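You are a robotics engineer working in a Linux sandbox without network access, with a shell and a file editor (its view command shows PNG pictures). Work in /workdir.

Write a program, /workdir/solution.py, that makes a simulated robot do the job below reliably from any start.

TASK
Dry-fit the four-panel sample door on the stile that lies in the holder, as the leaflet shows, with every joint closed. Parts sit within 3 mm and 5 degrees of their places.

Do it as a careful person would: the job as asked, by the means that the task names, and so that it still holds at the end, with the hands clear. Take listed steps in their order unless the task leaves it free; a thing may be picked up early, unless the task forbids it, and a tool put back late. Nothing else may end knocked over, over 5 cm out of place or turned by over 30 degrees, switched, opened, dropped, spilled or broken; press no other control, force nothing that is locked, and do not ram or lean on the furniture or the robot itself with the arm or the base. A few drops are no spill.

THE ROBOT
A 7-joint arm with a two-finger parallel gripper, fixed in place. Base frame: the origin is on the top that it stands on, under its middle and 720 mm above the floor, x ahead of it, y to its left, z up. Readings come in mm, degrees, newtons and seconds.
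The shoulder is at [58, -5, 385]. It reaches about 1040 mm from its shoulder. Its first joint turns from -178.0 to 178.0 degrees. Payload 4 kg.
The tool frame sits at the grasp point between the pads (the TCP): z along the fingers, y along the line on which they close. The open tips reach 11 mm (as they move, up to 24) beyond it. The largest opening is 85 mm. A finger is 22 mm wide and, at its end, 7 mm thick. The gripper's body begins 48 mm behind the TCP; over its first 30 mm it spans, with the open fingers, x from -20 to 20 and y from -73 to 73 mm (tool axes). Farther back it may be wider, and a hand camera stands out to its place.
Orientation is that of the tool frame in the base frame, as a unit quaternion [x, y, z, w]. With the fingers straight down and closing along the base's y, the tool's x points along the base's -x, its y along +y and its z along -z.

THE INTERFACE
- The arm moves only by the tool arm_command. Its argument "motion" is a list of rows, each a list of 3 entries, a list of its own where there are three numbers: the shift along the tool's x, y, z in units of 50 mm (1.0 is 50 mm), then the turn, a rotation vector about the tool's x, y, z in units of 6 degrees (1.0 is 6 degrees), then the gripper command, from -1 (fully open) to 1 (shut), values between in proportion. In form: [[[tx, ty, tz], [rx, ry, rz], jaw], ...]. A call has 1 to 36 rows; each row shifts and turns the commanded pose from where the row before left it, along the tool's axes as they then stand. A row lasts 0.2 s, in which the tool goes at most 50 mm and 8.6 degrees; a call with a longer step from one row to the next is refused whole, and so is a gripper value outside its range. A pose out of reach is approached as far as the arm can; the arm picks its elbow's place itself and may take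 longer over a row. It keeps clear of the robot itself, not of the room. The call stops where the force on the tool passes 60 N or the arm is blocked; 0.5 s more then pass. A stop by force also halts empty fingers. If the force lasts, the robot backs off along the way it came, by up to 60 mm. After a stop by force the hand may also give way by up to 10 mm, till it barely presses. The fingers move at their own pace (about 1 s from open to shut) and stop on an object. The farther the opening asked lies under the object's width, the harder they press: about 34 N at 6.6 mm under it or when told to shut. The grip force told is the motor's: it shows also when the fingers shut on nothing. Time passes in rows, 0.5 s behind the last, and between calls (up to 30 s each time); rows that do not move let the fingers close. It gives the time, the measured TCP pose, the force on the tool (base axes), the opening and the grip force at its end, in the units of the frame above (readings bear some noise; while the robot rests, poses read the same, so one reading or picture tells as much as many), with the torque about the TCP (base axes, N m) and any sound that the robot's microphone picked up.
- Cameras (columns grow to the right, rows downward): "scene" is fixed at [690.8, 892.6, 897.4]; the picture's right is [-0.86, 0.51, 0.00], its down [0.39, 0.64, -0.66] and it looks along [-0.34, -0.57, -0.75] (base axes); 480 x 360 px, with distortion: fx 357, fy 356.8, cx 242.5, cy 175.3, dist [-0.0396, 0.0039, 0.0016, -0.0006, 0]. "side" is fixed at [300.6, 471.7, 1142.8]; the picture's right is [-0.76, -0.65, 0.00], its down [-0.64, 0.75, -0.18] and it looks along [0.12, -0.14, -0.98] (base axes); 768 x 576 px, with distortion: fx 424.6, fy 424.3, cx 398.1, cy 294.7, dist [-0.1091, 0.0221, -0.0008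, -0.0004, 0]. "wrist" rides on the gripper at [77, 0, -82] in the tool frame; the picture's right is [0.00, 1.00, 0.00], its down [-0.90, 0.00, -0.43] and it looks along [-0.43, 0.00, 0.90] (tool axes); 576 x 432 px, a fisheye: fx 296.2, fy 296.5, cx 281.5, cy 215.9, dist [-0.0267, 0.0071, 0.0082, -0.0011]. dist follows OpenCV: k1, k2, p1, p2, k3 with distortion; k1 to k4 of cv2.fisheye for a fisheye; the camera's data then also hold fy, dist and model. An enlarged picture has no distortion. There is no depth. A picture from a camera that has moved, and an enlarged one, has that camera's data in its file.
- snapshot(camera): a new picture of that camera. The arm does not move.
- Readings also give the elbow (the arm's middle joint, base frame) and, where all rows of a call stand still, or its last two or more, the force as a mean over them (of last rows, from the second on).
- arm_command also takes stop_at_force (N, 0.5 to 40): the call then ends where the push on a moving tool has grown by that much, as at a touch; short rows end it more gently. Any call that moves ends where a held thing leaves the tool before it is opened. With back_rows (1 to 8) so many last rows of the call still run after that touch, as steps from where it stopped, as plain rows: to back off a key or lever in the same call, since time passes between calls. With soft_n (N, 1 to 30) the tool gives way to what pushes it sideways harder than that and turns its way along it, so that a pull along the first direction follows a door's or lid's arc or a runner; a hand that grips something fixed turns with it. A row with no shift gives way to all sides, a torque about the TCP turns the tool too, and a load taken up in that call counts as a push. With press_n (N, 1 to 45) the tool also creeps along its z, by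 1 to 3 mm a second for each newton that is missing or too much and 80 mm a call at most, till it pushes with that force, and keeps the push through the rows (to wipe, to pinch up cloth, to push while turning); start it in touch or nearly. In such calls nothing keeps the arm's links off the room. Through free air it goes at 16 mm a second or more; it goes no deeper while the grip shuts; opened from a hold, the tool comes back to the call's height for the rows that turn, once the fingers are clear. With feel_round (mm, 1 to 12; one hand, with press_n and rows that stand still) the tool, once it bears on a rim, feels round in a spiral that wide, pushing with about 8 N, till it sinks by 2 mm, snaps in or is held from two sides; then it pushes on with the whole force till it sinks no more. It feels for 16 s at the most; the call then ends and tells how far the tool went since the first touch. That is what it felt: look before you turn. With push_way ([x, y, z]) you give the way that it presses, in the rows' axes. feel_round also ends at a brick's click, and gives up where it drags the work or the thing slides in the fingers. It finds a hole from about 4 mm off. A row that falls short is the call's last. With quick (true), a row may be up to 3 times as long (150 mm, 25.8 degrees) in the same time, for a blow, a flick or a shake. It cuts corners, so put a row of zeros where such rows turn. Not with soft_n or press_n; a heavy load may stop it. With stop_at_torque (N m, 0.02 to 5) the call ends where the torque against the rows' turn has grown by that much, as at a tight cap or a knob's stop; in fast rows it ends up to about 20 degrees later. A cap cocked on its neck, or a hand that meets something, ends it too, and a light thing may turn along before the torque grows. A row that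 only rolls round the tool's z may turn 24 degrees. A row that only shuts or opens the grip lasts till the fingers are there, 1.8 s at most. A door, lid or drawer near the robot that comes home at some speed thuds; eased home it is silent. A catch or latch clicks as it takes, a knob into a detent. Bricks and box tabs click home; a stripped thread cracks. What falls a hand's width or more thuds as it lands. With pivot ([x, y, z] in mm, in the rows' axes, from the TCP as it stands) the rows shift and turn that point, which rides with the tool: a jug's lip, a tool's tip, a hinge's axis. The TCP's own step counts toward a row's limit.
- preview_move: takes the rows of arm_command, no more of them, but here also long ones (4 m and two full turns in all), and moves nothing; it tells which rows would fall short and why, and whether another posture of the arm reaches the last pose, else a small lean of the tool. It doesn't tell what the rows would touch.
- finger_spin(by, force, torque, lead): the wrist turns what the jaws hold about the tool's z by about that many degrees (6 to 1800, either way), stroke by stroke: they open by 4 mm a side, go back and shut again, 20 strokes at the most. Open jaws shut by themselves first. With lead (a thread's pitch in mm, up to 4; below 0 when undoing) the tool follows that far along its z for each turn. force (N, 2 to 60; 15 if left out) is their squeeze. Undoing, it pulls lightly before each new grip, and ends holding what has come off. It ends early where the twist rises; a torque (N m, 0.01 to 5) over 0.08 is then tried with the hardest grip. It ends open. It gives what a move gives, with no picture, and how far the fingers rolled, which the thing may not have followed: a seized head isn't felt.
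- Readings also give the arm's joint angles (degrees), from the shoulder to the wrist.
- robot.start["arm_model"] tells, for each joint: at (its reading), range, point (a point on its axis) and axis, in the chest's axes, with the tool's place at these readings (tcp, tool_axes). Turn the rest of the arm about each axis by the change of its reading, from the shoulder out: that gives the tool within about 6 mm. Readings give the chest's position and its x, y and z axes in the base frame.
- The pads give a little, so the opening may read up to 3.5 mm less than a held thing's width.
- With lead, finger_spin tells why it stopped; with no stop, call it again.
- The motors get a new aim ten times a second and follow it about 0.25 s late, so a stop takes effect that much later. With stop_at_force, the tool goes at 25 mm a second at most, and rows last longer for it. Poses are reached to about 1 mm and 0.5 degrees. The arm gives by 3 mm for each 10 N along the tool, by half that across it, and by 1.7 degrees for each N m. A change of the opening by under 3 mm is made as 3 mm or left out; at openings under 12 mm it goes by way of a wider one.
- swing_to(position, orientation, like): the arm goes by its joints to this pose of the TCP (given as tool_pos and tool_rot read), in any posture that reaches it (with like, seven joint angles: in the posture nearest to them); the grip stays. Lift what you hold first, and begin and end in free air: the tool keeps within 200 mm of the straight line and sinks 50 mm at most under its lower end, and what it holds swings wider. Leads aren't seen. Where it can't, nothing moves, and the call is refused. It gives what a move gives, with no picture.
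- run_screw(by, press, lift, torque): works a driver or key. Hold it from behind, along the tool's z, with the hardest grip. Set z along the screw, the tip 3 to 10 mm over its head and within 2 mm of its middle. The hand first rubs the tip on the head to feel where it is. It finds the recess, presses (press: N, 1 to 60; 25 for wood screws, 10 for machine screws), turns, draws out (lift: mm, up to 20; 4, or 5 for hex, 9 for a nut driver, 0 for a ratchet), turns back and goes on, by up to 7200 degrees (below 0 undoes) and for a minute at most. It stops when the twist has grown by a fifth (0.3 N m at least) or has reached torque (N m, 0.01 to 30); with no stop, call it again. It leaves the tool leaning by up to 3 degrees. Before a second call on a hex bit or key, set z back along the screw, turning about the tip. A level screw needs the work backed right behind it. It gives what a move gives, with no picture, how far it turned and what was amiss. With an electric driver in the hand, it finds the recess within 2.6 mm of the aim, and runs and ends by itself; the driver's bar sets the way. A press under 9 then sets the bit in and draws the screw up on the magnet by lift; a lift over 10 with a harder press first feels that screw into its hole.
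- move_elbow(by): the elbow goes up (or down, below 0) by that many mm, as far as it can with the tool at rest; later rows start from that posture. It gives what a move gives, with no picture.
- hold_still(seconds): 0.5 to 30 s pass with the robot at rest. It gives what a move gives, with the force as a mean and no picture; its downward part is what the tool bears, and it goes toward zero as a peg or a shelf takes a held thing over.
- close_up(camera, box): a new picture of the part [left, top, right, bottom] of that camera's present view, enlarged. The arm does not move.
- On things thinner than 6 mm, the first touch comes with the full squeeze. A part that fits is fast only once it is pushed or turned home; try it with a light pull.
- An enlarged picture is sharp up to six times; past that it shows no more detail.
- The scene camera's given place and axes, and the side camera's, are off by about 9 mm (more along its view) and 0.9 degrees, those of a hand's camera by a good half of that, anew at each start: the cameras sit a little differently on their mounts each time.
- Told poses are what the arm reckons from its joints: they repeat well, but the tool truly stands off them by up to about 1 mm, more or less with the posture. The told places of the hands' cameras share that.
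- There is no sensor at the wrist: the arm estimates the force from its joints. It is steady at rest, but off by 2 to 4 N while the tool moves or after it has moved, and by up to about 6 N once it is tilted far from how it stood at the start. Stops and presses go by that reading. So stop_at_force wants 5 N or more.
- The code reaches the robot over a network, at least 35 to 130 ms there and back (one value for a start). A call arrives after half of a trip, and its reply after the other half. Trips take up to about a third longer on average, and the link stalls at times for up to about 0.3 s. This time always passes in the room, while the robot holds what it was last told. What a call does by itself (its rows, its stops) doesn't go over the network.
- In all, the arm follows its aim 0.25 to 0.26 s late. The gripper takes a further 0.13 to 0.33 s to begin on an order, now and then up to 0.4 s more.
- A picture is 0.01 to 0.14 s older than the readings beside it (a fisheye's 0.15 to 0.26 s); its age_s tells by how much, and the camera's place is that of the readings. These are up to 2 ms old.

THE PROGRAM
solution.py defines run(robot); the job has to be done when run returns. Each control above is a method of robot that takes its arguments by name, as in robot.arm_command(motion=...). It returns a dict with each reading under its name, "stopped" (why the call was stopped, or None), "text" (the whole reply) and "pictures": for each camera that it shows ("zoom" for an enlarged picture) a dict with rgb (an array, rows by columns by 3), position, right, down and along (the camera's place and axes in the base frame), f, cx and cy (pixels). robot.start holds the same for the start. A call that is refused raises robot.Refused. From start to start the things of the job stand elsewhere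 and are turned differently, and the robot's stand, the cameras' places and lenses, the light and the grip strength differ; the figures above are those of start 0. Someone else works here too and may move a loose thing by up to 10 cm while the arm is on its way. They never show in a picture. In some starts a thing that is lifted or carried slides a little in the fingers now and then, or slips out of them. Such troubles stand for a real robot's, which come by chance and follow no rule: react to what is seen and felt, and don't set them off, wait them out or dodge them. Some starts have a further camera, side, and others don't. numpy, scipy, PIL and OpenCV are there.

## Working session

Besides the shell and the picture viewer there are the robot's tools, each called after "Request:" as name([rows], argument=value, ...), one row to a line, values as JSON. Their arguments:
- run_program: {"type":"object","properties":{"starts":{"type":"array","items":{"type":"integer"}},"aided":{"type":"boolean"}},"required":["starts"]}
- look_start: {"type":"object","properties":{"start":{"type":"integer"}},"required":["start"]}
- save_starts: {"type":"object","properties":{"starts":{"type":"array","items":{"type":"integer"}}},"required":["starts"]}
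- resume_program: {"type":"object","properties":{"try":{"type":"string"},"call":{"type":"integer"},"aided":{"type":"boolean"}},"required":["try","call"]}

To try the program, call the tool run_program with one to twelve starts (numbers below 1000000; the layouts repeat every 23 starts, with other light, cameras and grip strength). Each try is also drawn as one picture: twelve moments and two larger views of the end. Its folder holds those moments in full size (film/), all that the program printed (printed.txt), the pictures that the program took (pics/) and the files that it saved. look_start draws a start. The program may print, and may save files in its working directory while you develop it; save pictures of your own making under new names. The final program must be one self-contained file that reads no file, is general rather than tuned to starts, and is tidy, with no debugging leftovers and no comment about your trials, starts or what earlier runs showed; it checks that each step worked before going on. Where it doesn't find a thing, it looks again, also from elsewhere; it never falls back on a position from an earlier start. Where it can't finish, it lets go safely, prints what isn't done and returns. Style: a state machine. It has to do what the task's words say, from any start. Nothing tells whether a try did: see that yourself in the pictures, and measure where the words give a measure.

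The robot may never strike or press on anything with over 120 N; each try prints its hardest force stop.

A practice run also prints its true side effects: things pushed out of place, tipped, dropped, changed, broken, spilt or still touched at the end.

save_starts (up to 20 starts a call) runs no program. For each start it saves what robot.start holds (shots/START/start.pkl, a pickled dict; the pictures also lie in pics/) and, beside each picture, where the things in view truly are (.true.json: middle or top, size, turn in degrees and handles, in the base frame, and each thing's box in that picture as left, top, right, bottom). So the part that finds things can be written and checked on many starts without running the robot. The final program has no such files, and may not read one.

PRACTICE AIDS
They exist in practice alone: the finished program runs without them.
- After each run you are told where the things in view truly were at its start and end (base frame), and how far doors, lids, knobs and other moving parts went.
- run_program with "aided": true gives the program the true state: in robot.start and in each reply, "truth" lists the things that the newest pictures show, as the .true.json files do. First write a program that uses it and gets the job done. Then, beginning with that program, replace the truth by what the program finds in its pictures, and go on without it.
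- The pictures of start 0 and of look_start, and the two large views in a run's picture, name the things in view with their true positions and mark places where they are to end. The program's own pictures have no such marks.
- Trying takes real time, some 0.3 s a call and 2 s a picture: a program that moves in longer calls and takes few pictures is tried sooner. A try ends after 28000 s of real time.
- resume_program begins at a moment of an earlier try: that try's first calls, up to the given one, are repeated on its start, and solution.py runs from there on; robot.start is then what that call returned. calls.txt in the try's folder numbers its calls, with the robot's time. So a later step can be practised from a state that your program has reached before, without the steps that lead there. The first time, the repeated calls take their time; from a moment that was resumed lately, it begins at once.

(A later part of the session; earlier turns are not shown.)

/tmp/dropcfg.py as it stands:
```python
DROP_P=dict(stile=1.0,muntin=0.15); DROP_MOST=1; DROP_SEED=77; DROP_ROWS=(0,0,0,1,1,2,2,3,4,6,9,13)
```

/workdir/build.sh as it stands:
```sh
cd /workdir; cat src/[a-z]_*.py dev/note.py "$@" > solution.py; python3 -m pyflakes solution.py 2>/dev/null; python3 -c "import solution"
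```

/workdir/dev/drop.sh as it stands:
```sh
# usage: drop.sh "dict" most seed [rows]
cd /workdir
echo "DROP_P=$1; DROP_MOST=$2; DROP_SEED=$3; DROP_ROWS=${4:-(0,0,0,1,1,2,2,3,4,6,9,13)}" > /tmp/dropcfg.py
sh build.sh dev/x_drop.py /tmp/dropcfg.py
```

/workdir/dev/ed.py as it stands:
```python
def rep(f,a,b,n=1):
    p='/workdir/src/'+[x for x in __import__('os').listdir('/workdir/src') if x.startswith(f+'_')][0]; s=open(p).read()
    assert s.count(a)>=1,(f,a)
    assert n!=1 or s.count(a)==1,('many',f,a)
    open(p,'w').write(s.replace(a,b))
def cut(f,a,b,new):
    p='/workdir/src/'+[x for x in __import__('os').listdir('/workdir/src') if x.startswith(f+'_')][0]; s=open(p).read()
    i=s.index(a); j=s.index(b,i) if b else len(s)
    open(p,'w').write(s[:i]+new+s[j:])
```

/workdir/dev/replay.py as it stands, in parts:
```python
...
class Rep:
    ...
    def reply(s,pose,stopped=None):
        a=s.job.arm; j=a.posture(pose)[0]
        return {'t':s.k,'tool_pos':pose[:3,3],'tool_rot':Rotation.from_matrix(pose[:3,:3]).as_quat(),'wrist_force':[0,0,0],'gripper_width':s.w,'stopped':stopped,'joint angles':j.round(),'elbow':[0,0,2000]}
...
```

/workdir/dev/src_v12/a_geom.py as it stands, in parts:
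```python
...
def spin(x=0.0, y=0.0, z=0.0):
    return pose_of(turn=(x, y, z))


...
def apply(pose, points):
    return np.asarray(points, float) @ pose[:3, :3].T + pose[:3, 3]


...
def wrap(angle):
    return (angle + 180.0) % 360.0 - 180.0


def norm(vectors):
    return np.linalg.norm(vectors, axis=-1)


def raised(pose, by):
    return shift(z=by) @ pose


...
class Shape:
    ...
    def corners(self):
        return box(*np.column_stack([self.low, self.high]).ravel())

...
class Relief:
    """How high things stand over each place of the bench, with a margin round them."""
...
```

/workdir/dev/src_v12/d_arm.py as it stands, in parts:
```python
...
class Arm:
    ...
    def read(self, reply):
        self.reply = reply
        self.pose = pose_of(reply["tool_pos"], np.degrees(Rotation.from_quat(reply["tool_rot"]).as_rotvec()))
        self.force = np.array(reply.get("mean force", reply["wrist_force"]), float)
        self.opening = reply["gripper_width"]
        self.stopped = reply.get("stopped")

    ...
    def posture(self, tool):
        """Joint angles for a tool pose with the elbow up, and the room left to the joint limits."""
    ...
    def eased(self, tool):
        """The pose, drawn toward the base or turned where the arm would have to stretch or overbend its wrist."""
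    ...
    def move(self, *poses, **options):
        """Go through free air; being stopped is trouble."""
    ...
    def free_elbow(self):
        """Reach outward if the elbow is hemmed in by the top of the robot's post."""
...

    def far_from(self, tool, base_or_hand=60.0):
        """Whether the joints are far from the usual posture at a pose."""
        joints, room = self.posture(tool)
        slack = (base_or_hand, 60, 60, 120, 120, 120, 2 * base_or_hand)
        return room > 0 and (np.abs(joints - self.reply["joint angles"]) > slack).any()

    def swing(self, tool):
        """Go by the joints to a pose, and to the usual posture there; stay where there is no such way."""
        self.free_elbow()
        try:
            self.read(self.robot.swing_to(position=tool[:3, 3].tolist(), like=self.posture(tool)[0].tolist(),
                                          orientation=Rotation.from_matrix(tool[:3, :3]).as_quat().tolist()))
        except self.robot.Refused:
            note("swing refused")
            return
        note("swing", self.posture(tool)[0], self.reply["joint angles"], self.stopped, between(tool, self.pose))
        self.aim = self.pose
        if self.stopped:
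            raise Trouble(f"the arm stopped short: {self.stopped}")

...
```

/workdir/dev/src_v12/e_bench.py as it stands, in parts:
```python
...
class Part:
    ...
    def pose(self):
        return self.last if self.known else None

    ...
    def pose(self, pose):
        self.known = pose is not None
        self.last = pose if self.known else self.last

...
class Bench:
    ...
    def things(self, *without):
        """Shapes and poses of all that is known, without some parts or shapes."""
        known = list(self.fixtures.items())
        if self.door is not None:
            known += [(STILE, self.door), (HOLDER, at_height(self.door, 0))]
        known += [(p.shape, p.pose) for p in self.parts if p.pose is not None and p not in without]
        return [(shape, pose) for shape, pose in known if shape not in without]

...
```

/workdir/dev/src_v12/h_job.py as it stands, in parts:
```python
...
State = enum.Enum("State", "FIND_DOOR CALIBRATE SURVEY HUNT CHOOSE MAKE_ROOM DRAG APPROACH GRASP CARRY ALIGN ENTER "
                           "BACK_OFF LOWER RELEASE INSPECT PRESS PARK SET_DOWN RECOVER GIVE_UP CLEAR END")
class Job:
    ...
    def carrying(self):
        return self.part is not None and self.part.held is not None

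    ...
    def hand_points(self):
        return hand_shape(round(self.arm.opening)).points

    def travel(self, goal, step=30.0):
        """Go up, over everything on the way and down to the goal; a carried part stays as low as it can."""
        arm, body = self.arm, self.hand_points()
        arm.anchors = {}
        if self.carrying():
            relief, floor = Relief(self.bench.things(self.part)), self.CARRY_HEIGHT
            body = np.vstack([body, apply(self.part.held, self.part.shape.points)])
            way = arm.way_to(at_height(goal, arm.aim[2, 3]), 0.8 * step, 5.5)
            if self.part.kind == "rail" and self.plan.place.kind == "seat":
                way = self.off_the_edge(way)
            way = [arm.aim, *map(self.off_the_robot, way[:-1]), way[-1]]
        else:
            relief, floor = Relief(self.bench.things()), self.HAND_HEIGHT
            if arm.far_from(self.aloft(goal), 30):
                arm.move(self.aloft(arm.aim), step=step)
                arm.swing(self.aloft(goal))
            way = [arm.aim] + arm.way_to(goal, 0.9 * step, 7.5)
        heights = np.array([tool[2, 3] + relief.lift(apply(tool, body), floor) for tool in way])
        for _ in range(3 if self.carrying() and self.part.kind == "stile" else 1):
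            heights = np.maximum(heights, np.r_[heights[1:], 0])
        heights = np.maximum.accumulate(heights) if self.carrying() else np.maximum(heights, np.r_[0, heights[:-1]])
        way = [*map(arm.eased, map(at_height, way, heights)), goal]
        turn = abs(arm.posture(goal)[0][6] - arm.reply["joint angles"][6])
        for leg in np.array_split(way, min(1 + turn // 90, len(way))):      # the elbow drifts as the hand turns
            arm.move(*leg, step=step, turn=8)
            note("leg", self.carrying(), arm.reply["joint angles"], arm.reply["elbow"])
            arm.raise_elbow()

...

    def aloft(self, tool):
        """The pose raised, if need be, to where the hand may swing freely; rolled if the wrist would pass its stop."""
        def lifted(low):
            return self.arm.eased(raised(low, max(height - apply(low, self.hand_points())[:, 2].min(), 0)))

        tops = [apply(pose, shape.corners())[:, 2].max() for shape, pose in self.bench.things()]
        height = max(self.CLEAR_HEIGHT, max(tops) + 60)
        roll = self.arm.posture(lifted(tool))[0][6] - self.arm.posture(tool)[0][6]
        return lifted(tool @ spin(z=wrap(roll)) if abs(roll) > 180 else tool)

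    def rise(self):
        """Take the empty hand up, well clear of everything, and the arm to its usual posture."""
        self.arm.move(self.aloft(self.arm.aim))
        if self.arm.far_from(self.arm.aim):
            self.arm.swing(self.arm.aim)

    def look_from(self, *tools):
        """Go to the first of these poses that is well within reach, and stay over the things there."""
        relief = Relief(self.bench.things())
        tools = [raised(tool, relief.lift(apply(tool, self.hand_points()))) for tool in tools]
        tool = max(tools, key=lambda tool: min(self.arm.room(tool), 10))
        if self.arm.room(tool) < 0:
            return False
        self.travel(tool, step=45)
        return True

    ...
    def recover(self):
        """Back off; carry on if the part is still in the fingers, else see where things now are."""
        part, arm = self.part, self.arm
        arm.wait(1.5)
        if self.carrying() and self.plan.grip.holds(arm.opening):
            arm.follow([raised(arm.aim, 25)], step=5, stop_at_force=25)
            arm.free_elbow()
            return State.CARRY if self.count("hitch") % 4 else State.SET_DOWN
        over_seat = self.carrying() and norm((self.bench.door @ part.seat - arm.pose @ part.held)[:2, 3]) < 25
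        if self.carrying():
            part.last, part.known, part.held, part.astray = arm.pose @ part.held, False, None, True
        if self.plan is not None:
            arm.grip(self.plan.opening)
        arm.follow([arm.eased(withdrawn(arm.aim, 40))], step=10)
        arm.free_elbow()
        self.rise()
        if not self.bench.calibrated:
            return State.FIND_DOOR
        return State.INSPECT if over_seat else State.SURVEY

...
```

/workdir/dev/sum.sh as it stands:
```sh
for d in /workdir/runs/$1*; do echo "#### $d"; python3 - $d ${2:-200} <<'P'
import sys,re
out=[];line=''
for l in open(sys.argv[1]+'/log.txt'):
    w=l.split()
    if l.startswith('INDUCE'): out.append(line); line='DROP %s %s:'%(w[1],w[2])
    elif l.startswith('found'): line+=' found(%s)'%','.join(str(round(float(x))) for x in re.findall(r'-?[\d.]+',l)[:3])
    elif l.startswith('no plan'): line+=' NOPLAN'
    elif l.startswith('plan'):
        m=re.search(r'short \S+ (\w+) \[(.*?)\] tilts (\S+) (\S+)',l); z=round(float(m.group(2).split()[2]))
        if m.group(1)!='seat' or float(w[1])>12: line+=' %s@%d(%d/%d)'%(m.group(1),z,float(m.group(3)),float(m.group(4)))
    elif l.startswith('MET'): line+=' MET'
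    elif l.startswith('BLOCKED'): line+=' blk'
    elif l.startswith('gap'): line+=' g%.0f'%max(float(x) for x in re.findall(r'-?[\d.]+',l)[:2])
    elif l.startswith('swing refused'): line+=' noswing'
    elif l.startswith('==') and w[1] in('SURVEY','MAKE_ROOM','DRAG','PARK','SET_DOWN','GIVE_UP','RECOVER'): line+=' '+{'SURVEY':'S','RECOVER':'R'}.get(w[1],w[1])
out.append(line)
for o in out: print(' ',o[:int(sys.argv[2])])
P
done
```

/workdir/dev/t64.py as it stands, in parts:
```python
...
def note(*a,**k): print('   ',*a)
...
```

```bash
cd /workdir && python3 - <<'P'
exec(open('dev/ed.py').read())
cut('d','    def far_from(self','    def swing(self','''    def bent_otherwise(self, tool):
        """Whether the wrist is bent the other way than in the usual posture at a pose."""
        return self.posture(tool)[0][5] * self.reply["joint angles"][5] < 0

    def far_from(self, tool, base_or_hand=60.0):
        """Whether the joints are far from the usual posture at a pose."""
        joints, room = self.posture(tool)
        slack = (base_or_hand, 60, 60, 120, 120, 120, 2 * base_or_hand)
        return room > 0 and (self.bent_otherwise(tool) or (np.abs(joints - self.reply["joint angles"]) > slack).any())

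''')
rep('h','''        arm.anchors = {}
        if self.carrying():
            relief, floor = Relief(self.bench.things(self.part)), self.CARRY_HEIGHT
''','''        arm.anchors = {}
        if arm.bent_otherwise(goal) if self.carrying() else arm.far_from(self.aloft(goal), 30):
            note("SWING WITH PART" if self.carrying() else "swing", arm.reply["joint angles"], arm.posture(goal)[0].round())
            arm.move(self.aloft(arm.aim), step=step)
            arm.swing(self.aloft(goal))
        if self.carrying():
            relief, floor = Relief(self.bench.things(self.part)), self.CARRY_HEIGHT
''')
rep('h','''            if arm.far_from(self.aloft(goal), 30):
                arm.move(self.aloft(arm.aim), step=step)
                arm.swing(self.aloft(goal))
''','')
cut('h','    def aloft(self','    def look_from(self','''    def aloft(self, tool):
        """The pose raised, if need be, to where the hand may swing freely; rolled if the wrist would pass its stop."""
        def lifted(low):
            lowest = min(apply(low, self.hand_points())[:, 2].min(), low[2, 3] - overhang)
            return self.arm.eased(raised(low, max(height - lowest, 0)))

        carried = [self.part] * self.carrying()
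        overhang = max((norm(apply(part.held, part.shape.corners())).max() for part in carried), default=0)
        tops = [apply(pose, shape.corners())[:, 2].max() for shape, pose in self.bench.things(*carried)]
        height = max(self.CLEAR_HEIGHT, max(tops) + 60)
        roll = self.arm.posture(lifted(tool))[0][6] - self.arm.posture(tool)[0][6]
        return lifted(tool @ spin(z=wrap(roll)) if abs(roll) > 180 else tool)

    def rise(self):
        """Take the hand up, well clear of everything, and the arm to its usual posture."""
        self.arm.move(self.aloft(self.arm.aim))
        if self.arm.far_from(self.arm.aim):
            self.arm.swing(self.arm.aim)

''')
rep('h','''            arm.free_elbow()
            return State.CARRY if''','''            arm.free_elbow()
            if arm.far_from(arm.aim):
                note("RISE WITH PART", arm.reply["joint angles"], arm.posture(arm.aim)[0].round())
                self.rise()
            return State.CARRY if''')
P
sed -n 48,80p src/h_job.py; grep -l "could not follow" runs/0[3-6]*/printed.txt 2>/dev/null | tr '\n' ' '
```

```text
    def count(self, event):
        """How often this has now happened with the present part."""
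        self.tries[event, self.part] += 1
        return self.tries[event, self.part]

    def carrying(self):
        return self.part is not None and self.part.held is not None

    # -- getting about and looking

    def hand_points(self):
        return hand_shape(round(self.arm.opening)).points

    def travel(self, goal, step=30.0):
        """Go up, over everything on the way and down to the goal; a carried part stays as low as it can."""
        arm, body = self.arm, self.hand_points()
        arm.anchors = {}
        if arm.bent_otherwise(goal) if self.carrying() else arm.far_from(self.aloft(goal), 30):
            note("SWING WITH PART" if self.carrying() else "swing", arm.reply["joint angles"], arm.posture(goal)[0].round())
            arm.move(self.aloft(arm.aim), step=step)
            arm.swing(self.aloft(goal))
        if self.carrying():
            relief, floor = Relief(self.bench.things(self.part)), self.CARRY_HEIGHT
            body = np.vstack([body, apply(self.part.held, self.part.shape.points)])
            way = arm.way_to(at_height(goal, arm.aim[2, 3]), 0.8 * step, 5.5)
            if self.part.kind == "rail" and self.plan.place.kind == "seat":
                way = self.off_the_edge(way)
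            way = [arm.aim, *map(self.off_the_robot, way[:-1]), way[-1]]
        else:
            relief, floor = Relief(self.bench.things()), self.HAND_HEIGHT
            way = [arm.aim] + arm.way_to(goal, 0.9 * step, 7.5)
        heights = np.array([tool[2, 3] + relief.lift(apply(tool, body), floor) for tool in way])
        for _ in range(3 if self.carrying() and self.part.kind == "stile" else 1):
runs/032_start33/printed.txt runs/035_start24/printed.txt runs/044_start116/printed.txt runs/059_start134/printed.txt runs/062_start173/printed.txt 
```

```bash
cd /workdir && sh dev/drop.sh "{'panel':0.5,'muntin':0.3}" 1 71
```

```text
(no output)
```

Request:
run_program(starts=[173,12,35,24,33,134,116,127], aided=true)

```text
start 173: the program ran to its end; ended at 2493 s after 1191 calls; force stops 0; side effects: none; picture: runs/067_start173/film.png
truly, at the start (base frame, mm): door stile middle [360.0, 143.0, 20.0], turned 87.0 degrees; wide door rail middle [152.0, -158.0, 104.0], turned 95.0 degrees; lock rail middle [351.0, -142.0, 104.0], turned 95.0 degrees; narrow door rail middle [252.0, -150.0, 104.0], turned 95.0 degrees; short raised panel middle [359.0, 631.0, 47.0], turned 107.0 degrees; short raised panel middle [244.0, 595.0, 47.0], turned 107.0 degrees; short muntin middle [434.0, 364.0, 15.0], turned 82.0 degrees; long raised panel middle [302.0, 613.0, 47.0], turned 107.0 degrees; long raised panel middle [187.0, 577.0, 47.0], turned 107.0 degrees; long muntin middle [441.0, 165.0, 15.0], turned 92.0 degrees; door stile middle [265.0, 220.0, 32.0], turned 90.0 degrees; leaflet middle [-49.0, 463.0, 133.0], turned 91.0 degrees; panel stand middle [273.0, 604.0, 10.0], turned 107.0 degrees
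truly, at the end (base frame, mm): door stile middle [360.0, 143.0, 20.0], turned 87.0 degrees; wide door rail middle [265.0, 51.0, 122.0], turned 90.0 degrees; lock rail middle [265.0, 206.0, 122.0], turned 90.0 degrees; narrow door rail middle [265.0, 401.0, 122.0], turned 90.0 degrees; short raised panel middle [360.0, 633.0, 47.0], turned 107.0 degrees; short raised panel middle [265.0, 131.0, 79.0], turned -90.0 degrees; short muntin middle [284.0, -345.0, 56.0], turned 91.0 degrees; long raised panel middle [265.0, 307.0, 79.0], turned -90.0 degrees; long raised panel middle [188.0, 579.0, 47.0], turned 107.0 degrees; long muntin middle [265.0, 306.0, 122.0], turned 90.0 degrees; door stile middle [265.0, 221.0, 32.0], turned 90.0 degrees; rail block middle [248.0, -122.0, 17.0], turned 84.0 degrees
CARRY: the arm stopped short: INDUCED DROP at row 0
CARRY: the arm stopped short: INDUCED DROP at row 13
SET_DOWN: the arm stopped short: stopped in row 10: the held thing left the tool; the commanded pose is now the measured one
GRASP: the part is not in the fingers as it should be
Not done, still to fit: short muntin (step 4), short panel (step 5), long panel (step 5), top stile (step 6).

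start 12: the program ran to its end; ended at 3239 s after 1381 calls; force stops 0; side effects: none; picture: runs/067_start12/film.png
truly, at the start (base frame, mm): door stile middle [360.0, 143.0, 20.0], turned 87.0 degrees; wide door rail middle [152.0, -158.0, 104.0], turned 95.0 degrees; lock rail middle [351.0, -142.0, 104.0], turned 95.0 degrees; narrow door rail middle [252.0, -150.0, 104.0], turned 95.0 degrees; short raised panel middle [359.0, 631.0, 47.0], turned 107.0 degrees; short raised panel middle [244.0, 595.0, 47.0], turned 107.0 degrees; short muntin middle [434.0, 364.0, 15.0], turned 82.0 degrees; long raised panel middle [302.0, 613.0, 47.0], turned 107.0 degrees; long raised panel middle [187.0, 577.0, 47.0], turned 107.0 degrees; long muntin middle [441.0, 165.0, 15.0], turned 92.0 degrees; door stile middle [265.0, 220.0, 32.0], turned 90.0 degrees; panel stand middle [273.0, 604.0, 10.0], turned 107.0 degrees
truly, at the end (base frame, mm): door stile middle [265.0, 221.0, 212.0], turned 90.0 degrees; wide door rail middle [265.0, 51.0, 122.0], turned 90.0 degrees; lock rail middle [265.0, 206.0, 122.0], turned 90.0 degrees; narrow door rail middle [265.0, 401.0, 122.0], turned 90.0 degrees; short raised panel middle [265.0, 131.0, 164.0], turned -90.0 degrees; short raised panel middle [265.0, 131.0, 79.0], turned -90.0 degrees; short muntin middle [265.0, 131.0, 122.0], turned 90.0 degrees; long raised panel middle [265.0, 307.0, 164.0], turned 90.0 degrees; long raised panel middle [265.0, 306.0, 79.0], turned 90.0 degrees; long muntin middle [265.0, 306.0, 122.0], turned 90.0 degrees; door stile middle [265.0, 221.0, 32.0], turned 90.0 degrees
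CARRY: the arm stopped short: INDUCED DROP at row 13
CARRY: the arm stopped short: stopped in row 7: the held thing left the tool; the commanded pose is now the measured one
CARRY: the arm stopped short: stopped in row 4: the held thing left the tool; the commanded pose is now the measured one
CARRY: the arm stopped short: stopped in row 3: the held thing left the tool; the commanded pose is now the measured one
GRASP: the arm stopped short: stopped in row 7: the held thing left the tool; the commanded pose is now the measured one
CARRY: the arm stopped short: INDUCED DROP at row 9
GRASP: the hand met something on its way down
GRASP: the hand met something on its way down
CARRY: the arm stopped short: INDUCED DROP at row 9
CARRY: the arm stopped short: stopped in row 10: the held thing left the tool; the commanded pose is now the measured one
CARRY: the arm stopped short: stopped in row 7: the held thing left the tool; the commanded pose is now the measured one
The door is fitted, with every joint closed.

start 35: the program ran to its end; ended at 1139 s after 639 calls; force stops 0; side effects: none; picture: runs/067_start35/film.png
truly, at the start (base frame, mm): door stile middle [360.0, 143.0, 20.0], turned 87.0 degrees; wide door rail middle [152.0, -158.0, 104.0], turned 95.0 degrees; lock rail middle [351.0, -142.0, 104.0], turned 95.0 degrees; narrow door rail middle [252.0, -150.0, 104.0], turned 95.0 degrees; short raised panel middle [359.0, 631.0, 47.0], turned 107.0 degrees; short raised panel middle [244.0, 595.0, 47.0], turned 107.0 degrees; short muntin middle [434.0, 364.0, 15.0], turned 82.0 degrees; long raised panel middle [302.0, 613.0, 47.0], turned 107.0 degrees; long raised panel middle [187.0, 577.0, 47.0], turned 107.0 degrees;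 long muntin middle [441.0, 165.0, 15.0], turned 92.0 degrees; door stile middle [265.0, 220.0, 32.0], turned 90.0 degrees
truly, at the end (base frame, mm): door stile middle [265.0, 220.0, 212.0], turned 90.0 degrees; wide door rail middle [266.0, 49.0, 122.0], turned 90.0 degrees; lock rail middle [265.0, 205.0, 122.0], turned 90.0 degrees; narrow door rail middle [265.0, 400.0, 122.0], turned 90.0 degrees; short raised panel middle [265.0, 130.0, 164.0], turned -90.0 degrees; short raised panel middle [265.0, 129.0, 79.0], turned -90.0 degrees; short muntin middle [265.0, 129.0, 122.0], turned 90.0 degrees; long raised panel middle [265.0, 305.0, 79.0], turned -90.0 degrees; long raised panel middle [265.0, 305.0, 164.0], turned 90.0 degrees; long muntin middle [265.0, 305.0, 122.0], turned 90.0 degrees; door stile middle [265.0, 220.0, 32.0], turned 90.0 degrees
GRASP: the grip missed
CARRY: the arm stopped short: INDUCED DROP at row 4
The door is fitted, with every joint closed.

start 24: the program ran to its end; ended at 1950 s after 969 calls; force stops 0; side effects: none; picture: runs/067_start24/film.png
truly, at the start (base frame, mm): door stile middle [369.0, 289.0, 20.0], turned 91.0 degrees; wide door rail middle [181.0, -120.0, 104.0], turned 118.0 degrees; lock rail middle [357.0, -25.0, 104.0], turned 118.0 degrees; narrow door rail middle [269.0, -72.0, 104.0], turned 118.0 degrees; short raised panel middle [363.0, 677.0, 47.0], turned 113.0 degrees; short raised panel middle [253.0, 629.0, 47.0], turned 113.0 degrees; short muntin middle [423.0, 445.0, 15.0], turned 96.0 degrees; long raised panel middle [308.0, 653.0, 47.0], turned 113.0 degrees; long raised panel middle [198.0, 606.0, 47.0], turned 113.0 degrees; long muntin middle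 [431.0, 228.0, 15.0], turned 89.0 degrees; door stile middle [265.0, 270.0, 32.0], turned 90.0 degrees
truly, at the end (base frame, mm): door stile middle [265.0, 270.0, 212.0], turned 90.0 degrees; wide door rail middle [265.0, 100.0, 122.0], turned 90.0 degrees; lock rail middle [265.0, 255.0, 122.0], turned 90.0 degrees; narrow door rail middle [265.0, 450.0, 122.0], turned 90.0 degrees; short raised panel middle [265.0, 180.0, 79.0], turned -90.0 degrees; short raised panel middle [265.0, 180.0, 164.0], turned -90.0 degrees; short muntin middle [265.0, 180.0, 122.0], turned 90.0 degrees; long raised panel middle [265.0, 356.0, 79.0], turned -90.0 degrees; long raised panel middle [265.0, 355.0, 164.0], turned -90.0 degrees; long muntin middle [265.0, 355.0, 122.0], turned 90.0 degrees; door stile middle [265.0, 270.0, 32.0], turned 90.0 degrees
CARRY: the arm stopped short: INDUCED DROP at row 1
CARRY: the arm stopped short: INDUCED DROP at row 0
CARRY: the arm stopped short: INDUCED DROP at row 1
CARRY: the arm stopped short: INDUCED DROP at row 2
CARRY: the arm stopped short: INDUCED DROP at row 0
The door is fitted, with every joint closed.

start 33: the program ran to its end; ended at 1652 s after 841 calls; force stops 0; side effects: none; picture: runs/067_start33/film.png
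truly, at the start (base frame, mm): door stile middle [366.0, 314.0, 20.0], turned 88.0 degrees; wide door rail middle [205.0, -72.0, 104.0], turned 75.0 degrees; lock rail middle [398.0, -123.0, 104.0], turned 75.0 degrees; narrow door rail middle [302.0, -98.0, 104.0], turned 75.0 degrees; short raised panel middle [361.0, 657.0, 47.0], turned 86.0 degrees; short raised panel middle [242.0, 666.0, 47.0], turned 86.0 degrees; short muntin middle [431.0, 382.0, 15.0], turned 91.0 degrees; long raised panel middle [302.0, 661.0, 47.0], turned 86.0 degrees; long raised panel middle [182.0, 670.0, 47.0], turned 86.0 degrees; long muntin middle [428.0, 137.0, 15.0], turned 98.0 degrees; door stile middle [265.0, 270.0, 32.0], turned 90.0 degrees; leaflet middle [-61.0, 552.0, 133.0], turned 89.0 degrees; panel stand middle [272.0, 663.0, 10.0], turned 86.0 degrees
truly, at the end (base frame, mm): door stile middle [265.0, 271.0, 212.0], turned 90.0 degrees; wide door rail middle [265.0, 100.0, 122.0], turned 90.0 degrees; lock rail middle [265.0, 256.0, 122.0], turned 90.0 degrees; narrow door rail middle [265.0, 451.0, 122.0], turned 90.0 degrees; short raised panel middle [265.0, 181.0, 164.0], turned 90.0 degrees; short raised panel middle [265.0, 180.0, 79.0], turned -90.0 degrees; short muntin middle [265.0, 180.0, 122.0], turned 90.0 degrees; long raised panel middle [265.0, 356.0, 79.0], turned -90.0 degrees; long raised panel middle [265.0, 356.0, 164.0], turned 90.0 degrees; long muntin middle [265.0, 356.0, 122.0], turned -90.0 degrees; door stile middle [265.0, 270.0, 32.0], turned 90.0 degrees
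CARRY: the arm stopped short: INDUCED DROP at row 2
CARRY: the arm stopped short: INDUCED DROP at row 0
CARRY: the arm stopped short: INDUCED DROP at row 13
CARRY: the arm stopped short: INDUCED DROP at row 2
The door is fitted, with every joint closed.

start 134: the program ran to its end; ended at 1796 s after 831 calls; force stops 0; side effects: none; picture: runs/067_start134/film.png
truly, at the start (base frame, mm): door stile middle [375.0, 299.0, 20.0], turned 90.0 degrees; wide door rail middle [217.0, -71.0, 104.0], turned 74.0 degrees; lock rail middle [410.0, -125.0, 104.0], turned 74.0 degrees; narrow door rail middle [314.0, -98.0, 104.0], turned 74.0 degrees; short raised panel middle [336.0, 639.0, 47.0], turned 91.0 degrees; short raised panel middle [216.0, 638.0, 47.0], turned 91.0 degrees; short muntin middle [426.0, 405.0, 15.0], turned 82.0 degrees; long raised panel middle [276.0, 639.0, 47.0], turned 91.0 degrees; long raised panel middle [156.0, 637.0, 47.0], turned 91.0 degrees; long muntin middle [428.0, 193.0, 15.0], turned 82.0 degrees; door stile middle [265.0, 270.0, 32.0], turned 90.0 degrees
truly, at the end (base frame, mm): door stile middle [265.0, 271.0, 212.0], turned 90.0 degrees; wide door rail middle [265.0, 101.0, 122.0], turned 90.0 degrees; lock rail middle [265.0, 256.0, 122.0], turned 90.0 degrees; narrow door rail middle [265.0, 450.0, 122.0], turned 90.0 degrees; short raised panel middle [265.0, 181.0, 164.0], turned -90.0 degrees; short raised panel middle [265.0, 181.0, 79.0], turned -90.0 degrees; short muntin middle [265.0, 181.0, 122.0], turned 90.0 degrees; long raised panel middle [265.0, 355.0, 164.0], turned 90.0 degrees; long raised panel middle [265.0, 355.0, 79.0], turned -90.0 degrees; long muntin middle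 [265.0, 356.0, 122.0], turned 90.0 degrees; door stile middle [265.0, 271.0, 32.0], turned 90.0 degrees
CARRY: the arm stopped short: INDUCED DROP at row 3
GRASP: the grip missed
CARRY: the arm stopped short: stopped in row 27: the held thing left the tool; the commanded pose is now the measured one
CARRY: the arm stopped short: INDUCED DROP at row 1
CARRY: the arm stopped short: INDUCED DROP at row 0
The door is fitted, with every joint closed.

start 116: the program ran to its end; ended at 3101 s after 1328 calls; force stops 0; side effects: none; picture: runs/067_start116/film.png
truly, at the start (base frame, mm): door stile middle [369.0, 289.0, 20.0], turned 91.0 degrees; wide door rail middle [181.0, -120.0, 104.0], turned 118.0 degrees; lock rail middle [357.0, -25.0, 104.0], turned 118.0 degrees; narrow door rail middle [269.0, -72.0, 104.0], turned 118.0 degrees; short raised panel middle [363.0, 677.0, 47.0], turned 113.0 degrees; short raised panel middle [253.0, 629.0, 47.0], turned 113.0 degrees; short muntin middle [423.0, 445.0, 15.0], turned 96.0 degrees; long raised panel middle [308.0, 653.0, 47.0], turned 113.0 degrees; long raised panel middle [198.0, 606.0, 47.0], turned 113.0 degrees; long muntin middle [431.0, 228.0, 15.0], turned 89.0 degrees; door stile middle [265.0, 270.0, 32.0], turned 90.0 degrees; leaflet middle [-27.0, 541.0, 133.0], turned 93.0 degrees; panel stand middle [280.0, 641.0, 10.0], turned 113.0 degrees
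truly, at the end (base frame, mm): door stile middle [369.0, 289.0, 20.0], turned 91.0 degrees; wide door rail middle [265.0, 100.0, 122.0], turned 90.0 degrees; lock rail middle [265.0, 255.0, 122.0], turned 90.0 degrees; narrow door rail middle [265.0, 450.0, 122.0], turned 90.0 degrees; short raised panel middle [265.0, 180.0, 79.0], turned -90.0 degrees; short raised panel middle [224.0, 598.0, 27.0], turned 106.0 degrees; short muntin middle [265.0, 180.0, 122.0], turned 90.0 degrees; long raised panel middle [283.0, 615.0, 35.0], turned 55.0 degrees; long raised panel middle [265.0, 356.0, 79.0], turned -90.0 degrees; long muntin middle [265.0, 356.0, 122.0], turned 90.0 degrees; door stile middle [265.0, 270.0, 32.0], turned 90.0 degrees; panel stand middle [280.0, 641.0, 10.0], turned 113.0 degrees; leaflet middle [-27.0, 541.0, 133.0], turned 93.0 degrees
CARRY: the arm stopped short: INDUCED DROP at row 2
CARRY: the arm stopped short: INDUCED DROP at row 13
CARRY: the arm stopped short: INDUCED DROP at row 6
CARRY: the arm stopped short: INDUCED DROP at row 0
CARRY: the arm stopped short: INDUCED DROP at row 1
Not done, still to fit: short panel (step 5), long panel (step 5), top stile (step 6).

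start 127: the program ran to its end; ended at 3099 s after 1351 calls; force stops 0; side effects: none; picture: runs/067_start127/film.png
truly, at the start (base frame, mm): door stile middle [360.0, 143.0, 20.0], turned 87.0 degrees; wide door rail middle [152.0, -158.0, 104.0], turned 95.0 degrees; lock rail middle [351.0, -142.0, 104.0], turned 95.0 degrees; narrow door rail middle [252.0, -150.0, 104.0], turned 95.0 degrees; short raised panel middle [359.0, 631.0, 47.0], turned 107.0 degrees; short raised panel middle [244.0, 595.0, 47.0], turned 107.0 degrees; short muntin middle [434.0, 364.0, 15.0], turned 82.0 degrees; long raised panel middle [302.0, 613.0, 47.0], turned 107.0 degrees; long raised panel middle [187.0, 577.0, 47.0], turned 107.0 degrees; long muntin middle [441.0, 165.0, 15.0], turned 92.0 degrees; door stile middle [265.0, 220.0, 32.0], turned 90.0 degrees; leaflet middle [-49.0, 463.0, 133.0], turned 91.0 degrees; panel stand middle [273.0, 604.0, 10.0], turned 107.0 degrees
truly, at the end (base frame, mm): door stile middle [359.0, 143.0, 20.0], turned 87.0 degrees; wide door rail middle [265.0, 50.0, 122.0], turned 90.0 degrees; lock rail middle [265.0, 205.0, 122.0], turned 90.0 degrees; narrow door rail middle [265.0, 400.0, 122.0], turned 90.0 degrees; short raised panel middle [416.0, 846.0, 8.0], turned 2.0 degrees; short raised panel middle [265.0, 131.0, 79.0], turned -90.0 degrees; short muntin middle [265.0, 131.0, 122.0], turned 90.0 degrees; long raised panel middle [265.0, 306.0, 79.0], turned -90.0 degrees; long raised panel middle [265.0, 305.0, 164.0], turned 90.0 degrees; long muntin middle [265.0, 306.0, 122.0], turned 90.0 degrees; door stile middle [265.0, 220.0, 32.0], turned 90.0 degrees
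CARRY: the arm stopped short: INDUCED DROP at row 1
CARRY: the arm stopped short: INDUCED DROP at row 0
CARRY: the arm stopped short: INDUCED DROP at row 3
HUNT: the arm stopped short: stopped in row 5: the arm was blocked (arm near the robot's body); the commanded pose is now the measured one
HUNT: the arm stopped short: stopped in row 5: the arm was blocked (arm near the robot's body); the commanded pose is now the measured one
GRASP: the grip missed
APPROACH: the part is out of reach
HUNT: the arm stopped short: stopped in row 5: the arm was blocked (arm near the robot's body); the commanded pose is now the measured one
APPROACH: the part is out of reach
APPROACH: the part is out of reach
APPROACH: the part is out of reach
CARRY: the arm stopped short: it could not follow
CARRY: the arm stopped short: INDUCED DROP at row 3
GRASP: the arm stopped short: stopped in row 7: the held thing left the tool; the commanded pose is now the measured one
CARRY: the arm stopped short: stopped in row 19: the held thing left the tool; the commanded pose is now the measured one
Not done, still to fit: short panel (step 5), top stile (step 6).
```

```bash
cd /workdir; grep -H "WITH PART" runs/067_*/log.txt | cut -c1-200; sh dev/sum.sh 067_start173 420; sh dev/sum.sh 067_start116 420; sh dev/sum.sh 067_start127 520
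```

```text
runs/067_start116/log.txt:SWING WITH PART [70.2, 53.0, -11.1, 102.0, -9.6, -8.3, 53.5] [  67.   36.    0.   85.   12.   87. -160.]
runs/067_start134/log.txt:SWING WITH PART [61.9, 46.2, -6.5, 89.0, -42.1, 31.2, -124.9] [ 72.  68.   0. 126.  16. -76.   5.]
runs/067_start173/log.txt:SWING WITH PART [83.1, 61.6, -10.9, 84.6, 80.0, 52.9, -132.8] [-26.  51.   0. 144. -52. -54. -16.]
runs/067_start24/log.txt:SWING WITH PART [38.9, 63.5, -39.4, 114.2, -47.4, -12.9, 106.9] [86. 62.  0. 79. 90. 50. 46.]
runs/067_start24/log.txt:SWING WITH PART [44.1, 61.4, -34.3, 111.8, -38.6, -8.5, 94.6] [85. 65.  0. 78. 91. 50. 46.]
runs/067_start33/log.txt:SWING WITH PART [56.4, 54.2, -6.1, 77.6, -18.7, 24.2, -138.0] [ 51.  67.   0. 103.  39. -54.  -7.]
#### /workdir/runs/067_start173
   S g0 g1 g1 seat@79(15/14) g0 seat@79(29/29)
  DROP long panel: R S found(301,616,48) seat@79(30/29) g0 S
  DROP short muntin: R S found(419,392,13) slot@69(54/35) spot@15(45/45) SET_DOWN R S found(140,221,13) spot@13(0/0) R S spot@13(0/0) S found(140,221,13) spot@13(0/0) S found(140,221,13) spot@13(0/0) S found(140,221,13) spot@13(0/0) S found(140,221,13) NOPLAN g-0 NOPLAN S found(140,221,14) NOPLAN MAKE_ROOM DRAG S found(188,578,46) noswing found(111,333,13) spot@13(14/15) slot@63(44/45) blk blk blk blk blk blk blk blk b
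#### /workdir/runs/067_start116
   S g-1 g-1 g-1 seat@79(15/14)
  DROP short panel: R S found(235,632,28) NOPLAN seat@79(29/29)
  DROP long panel: R S found(189,604,46) S found(274,632,41) found(361,677,47) seat@79(15/14) g2 g2 NOPLAN seat@79(33/29) blk g1
  DROP short muntin: R S S found(229,630,27) found(371,349,54) g0
  DROP long muntin: R S found(430,227,13) g0 spot@8(1/0)
  DROP short panel: R S S S found(282,616,35) NOPLAN S S S GIVE_UP
#### /workdir/runs/067_start127
   S g0 g0 g0 seat@79(14/14)
  DROP short panel: R S found(403,635,14) NOPLAN seat@79(29/29)
  DROP long panel: R S found(150,556,14) NOPLAN NOPLAN seat@79(15/14) g0 NOPLAN seat@79(29/29) g0 g-0
  DROP long muntin: R S found(413,212,15) g-0 NOPLAN NOPLAN S found(150,556,14) found(404,636,15) NOPLAN NOPLAN MAKE_ROOM DRAG S R S R S S found(130,491,8) NOPLAN slot@94(44/44) R S NOPLAN slot@93(44/44) S found(126,472,8) NOPLAN slot@93(44/45) R S NOPLAN NOPLAN S R S found(404,636,14) S found(126,472,8) NOPLAN slot@93(45/44) R S NOPLAN slot@94(45/44) R S NOPLAN slot@94(45/45) R S NOPLAN slot@94(30/59) R
  DROP long panel: R S found(174,386,8) NOPLAN spot@8(20/20) NOPLAN slot@94(45/44) R S found(291,-347,8) NOPLAN slot@94(44/44) NOPLAN seat@163(60/29) g0 NOPLAN MAKE_ROOM DRAG S found(422,584,11) spot@8(10/0) slot@68(45/44) R S found(418,845,9) NOPLAN S S found(418,845,9) NOPLAN MAKE_ROOM DRAG S found(418,846,10) NOPLAN S GIVE_UP
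```

```bash
cd /workdir && grep -n -A22 "WITH PART" runs/067_start173/log.txt | cut -c1-190 | grep -v "fit \[" ; grep -B1 "WITH PART" runs/067_start173/log.txt | cut -c1-200;  grep -n "^plan" runs/067_start173/log.txt | sed -n 6,9p | cut -c1-220
```

```text
1543:SWING WITH PART [83.1, 61.6, -10.9, 84.6, 80.0, 52.9, -132.8] [-26.  51.   0. 144. -52. -54. -16.]
1544-swing [-25.74  -2.77   0.   125.6   57.09  49.31 -98.48] [-20.6, -2.9, 5.4, 125.7, 57.3, 49.3, -98.3] None [ 0.2   0.21  0.25  0.04 -0.12 -0.07]
1545-leg True [-56.7, 63.3, -43.2, 143.4, 116.9, 87.1, -175.5] [259.1, -316.0, 578.0]
1546-elbow 72.02821302267523 [-56.6, 63.2, -43.2, 143.3, 116.8, 87.0, -175.4] None [ 0.09 -0.11 -0.71  0.05  0.17  0.11]
1547-== CLEAR short muntin (step 4) 2485.7 [-62.0, 64.6, -52.5, 143.5, 113.8, 92.8, -169.9]
1548-swing [ -25.61    5.52    0.    134.16   72.35   42.25 -120.22] [-26.3, 5.4, -0.4, 134.1, 72.2, 42.2, -119.7] None [ 0.12  0.39 -0.6  -0.04 -0.11 -0.1 ]
== GIVE_UP short muntin (step 4) 2465.0 [83.1, 61.6, -10.9, 84.6, 80.0, 52.9, -132.8]
SWING WITH PART [83.1, 61.6, -10.9, 84.6, 80.0, 52.9, -132.8] [-26.  51.   0. 144. -52. -54. -16.]
316:plan 14.5 [ 33.   0.  24. 174.  -0.  47.] 1 16.0 open 32.0 aside 0 short 0 seat [265. 306.  79.   0.   0. -90.] tilts 30.247359943697695 29.98394623342373
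385:plan 6.1 [ 18.   0.  17. 178.  -0.  23.] 1 26.0 open 42.0 aside 0 short 0 seat [265. 131. 121.   0.   0. -90.] tilts 15.020598757960139 14.983946706986211
414:plan 6.1 [ 18.   0.  17. 178.  -0.  23.] 1 26.0 open 42.0 aside 0 short 0 seat [265. 131. 121.   0.   0. -90.] tilts 15.001932653033347 14.983946706986211
477:plan 42.9 [ 43.  12.   0. -49. -94.  94.] 2 30.0 open 46.0 aside 0 short 0.0 slot [301. 613.  69.  82. -60.  82.] tilts 54.79235116587165 35.28665543834199
```

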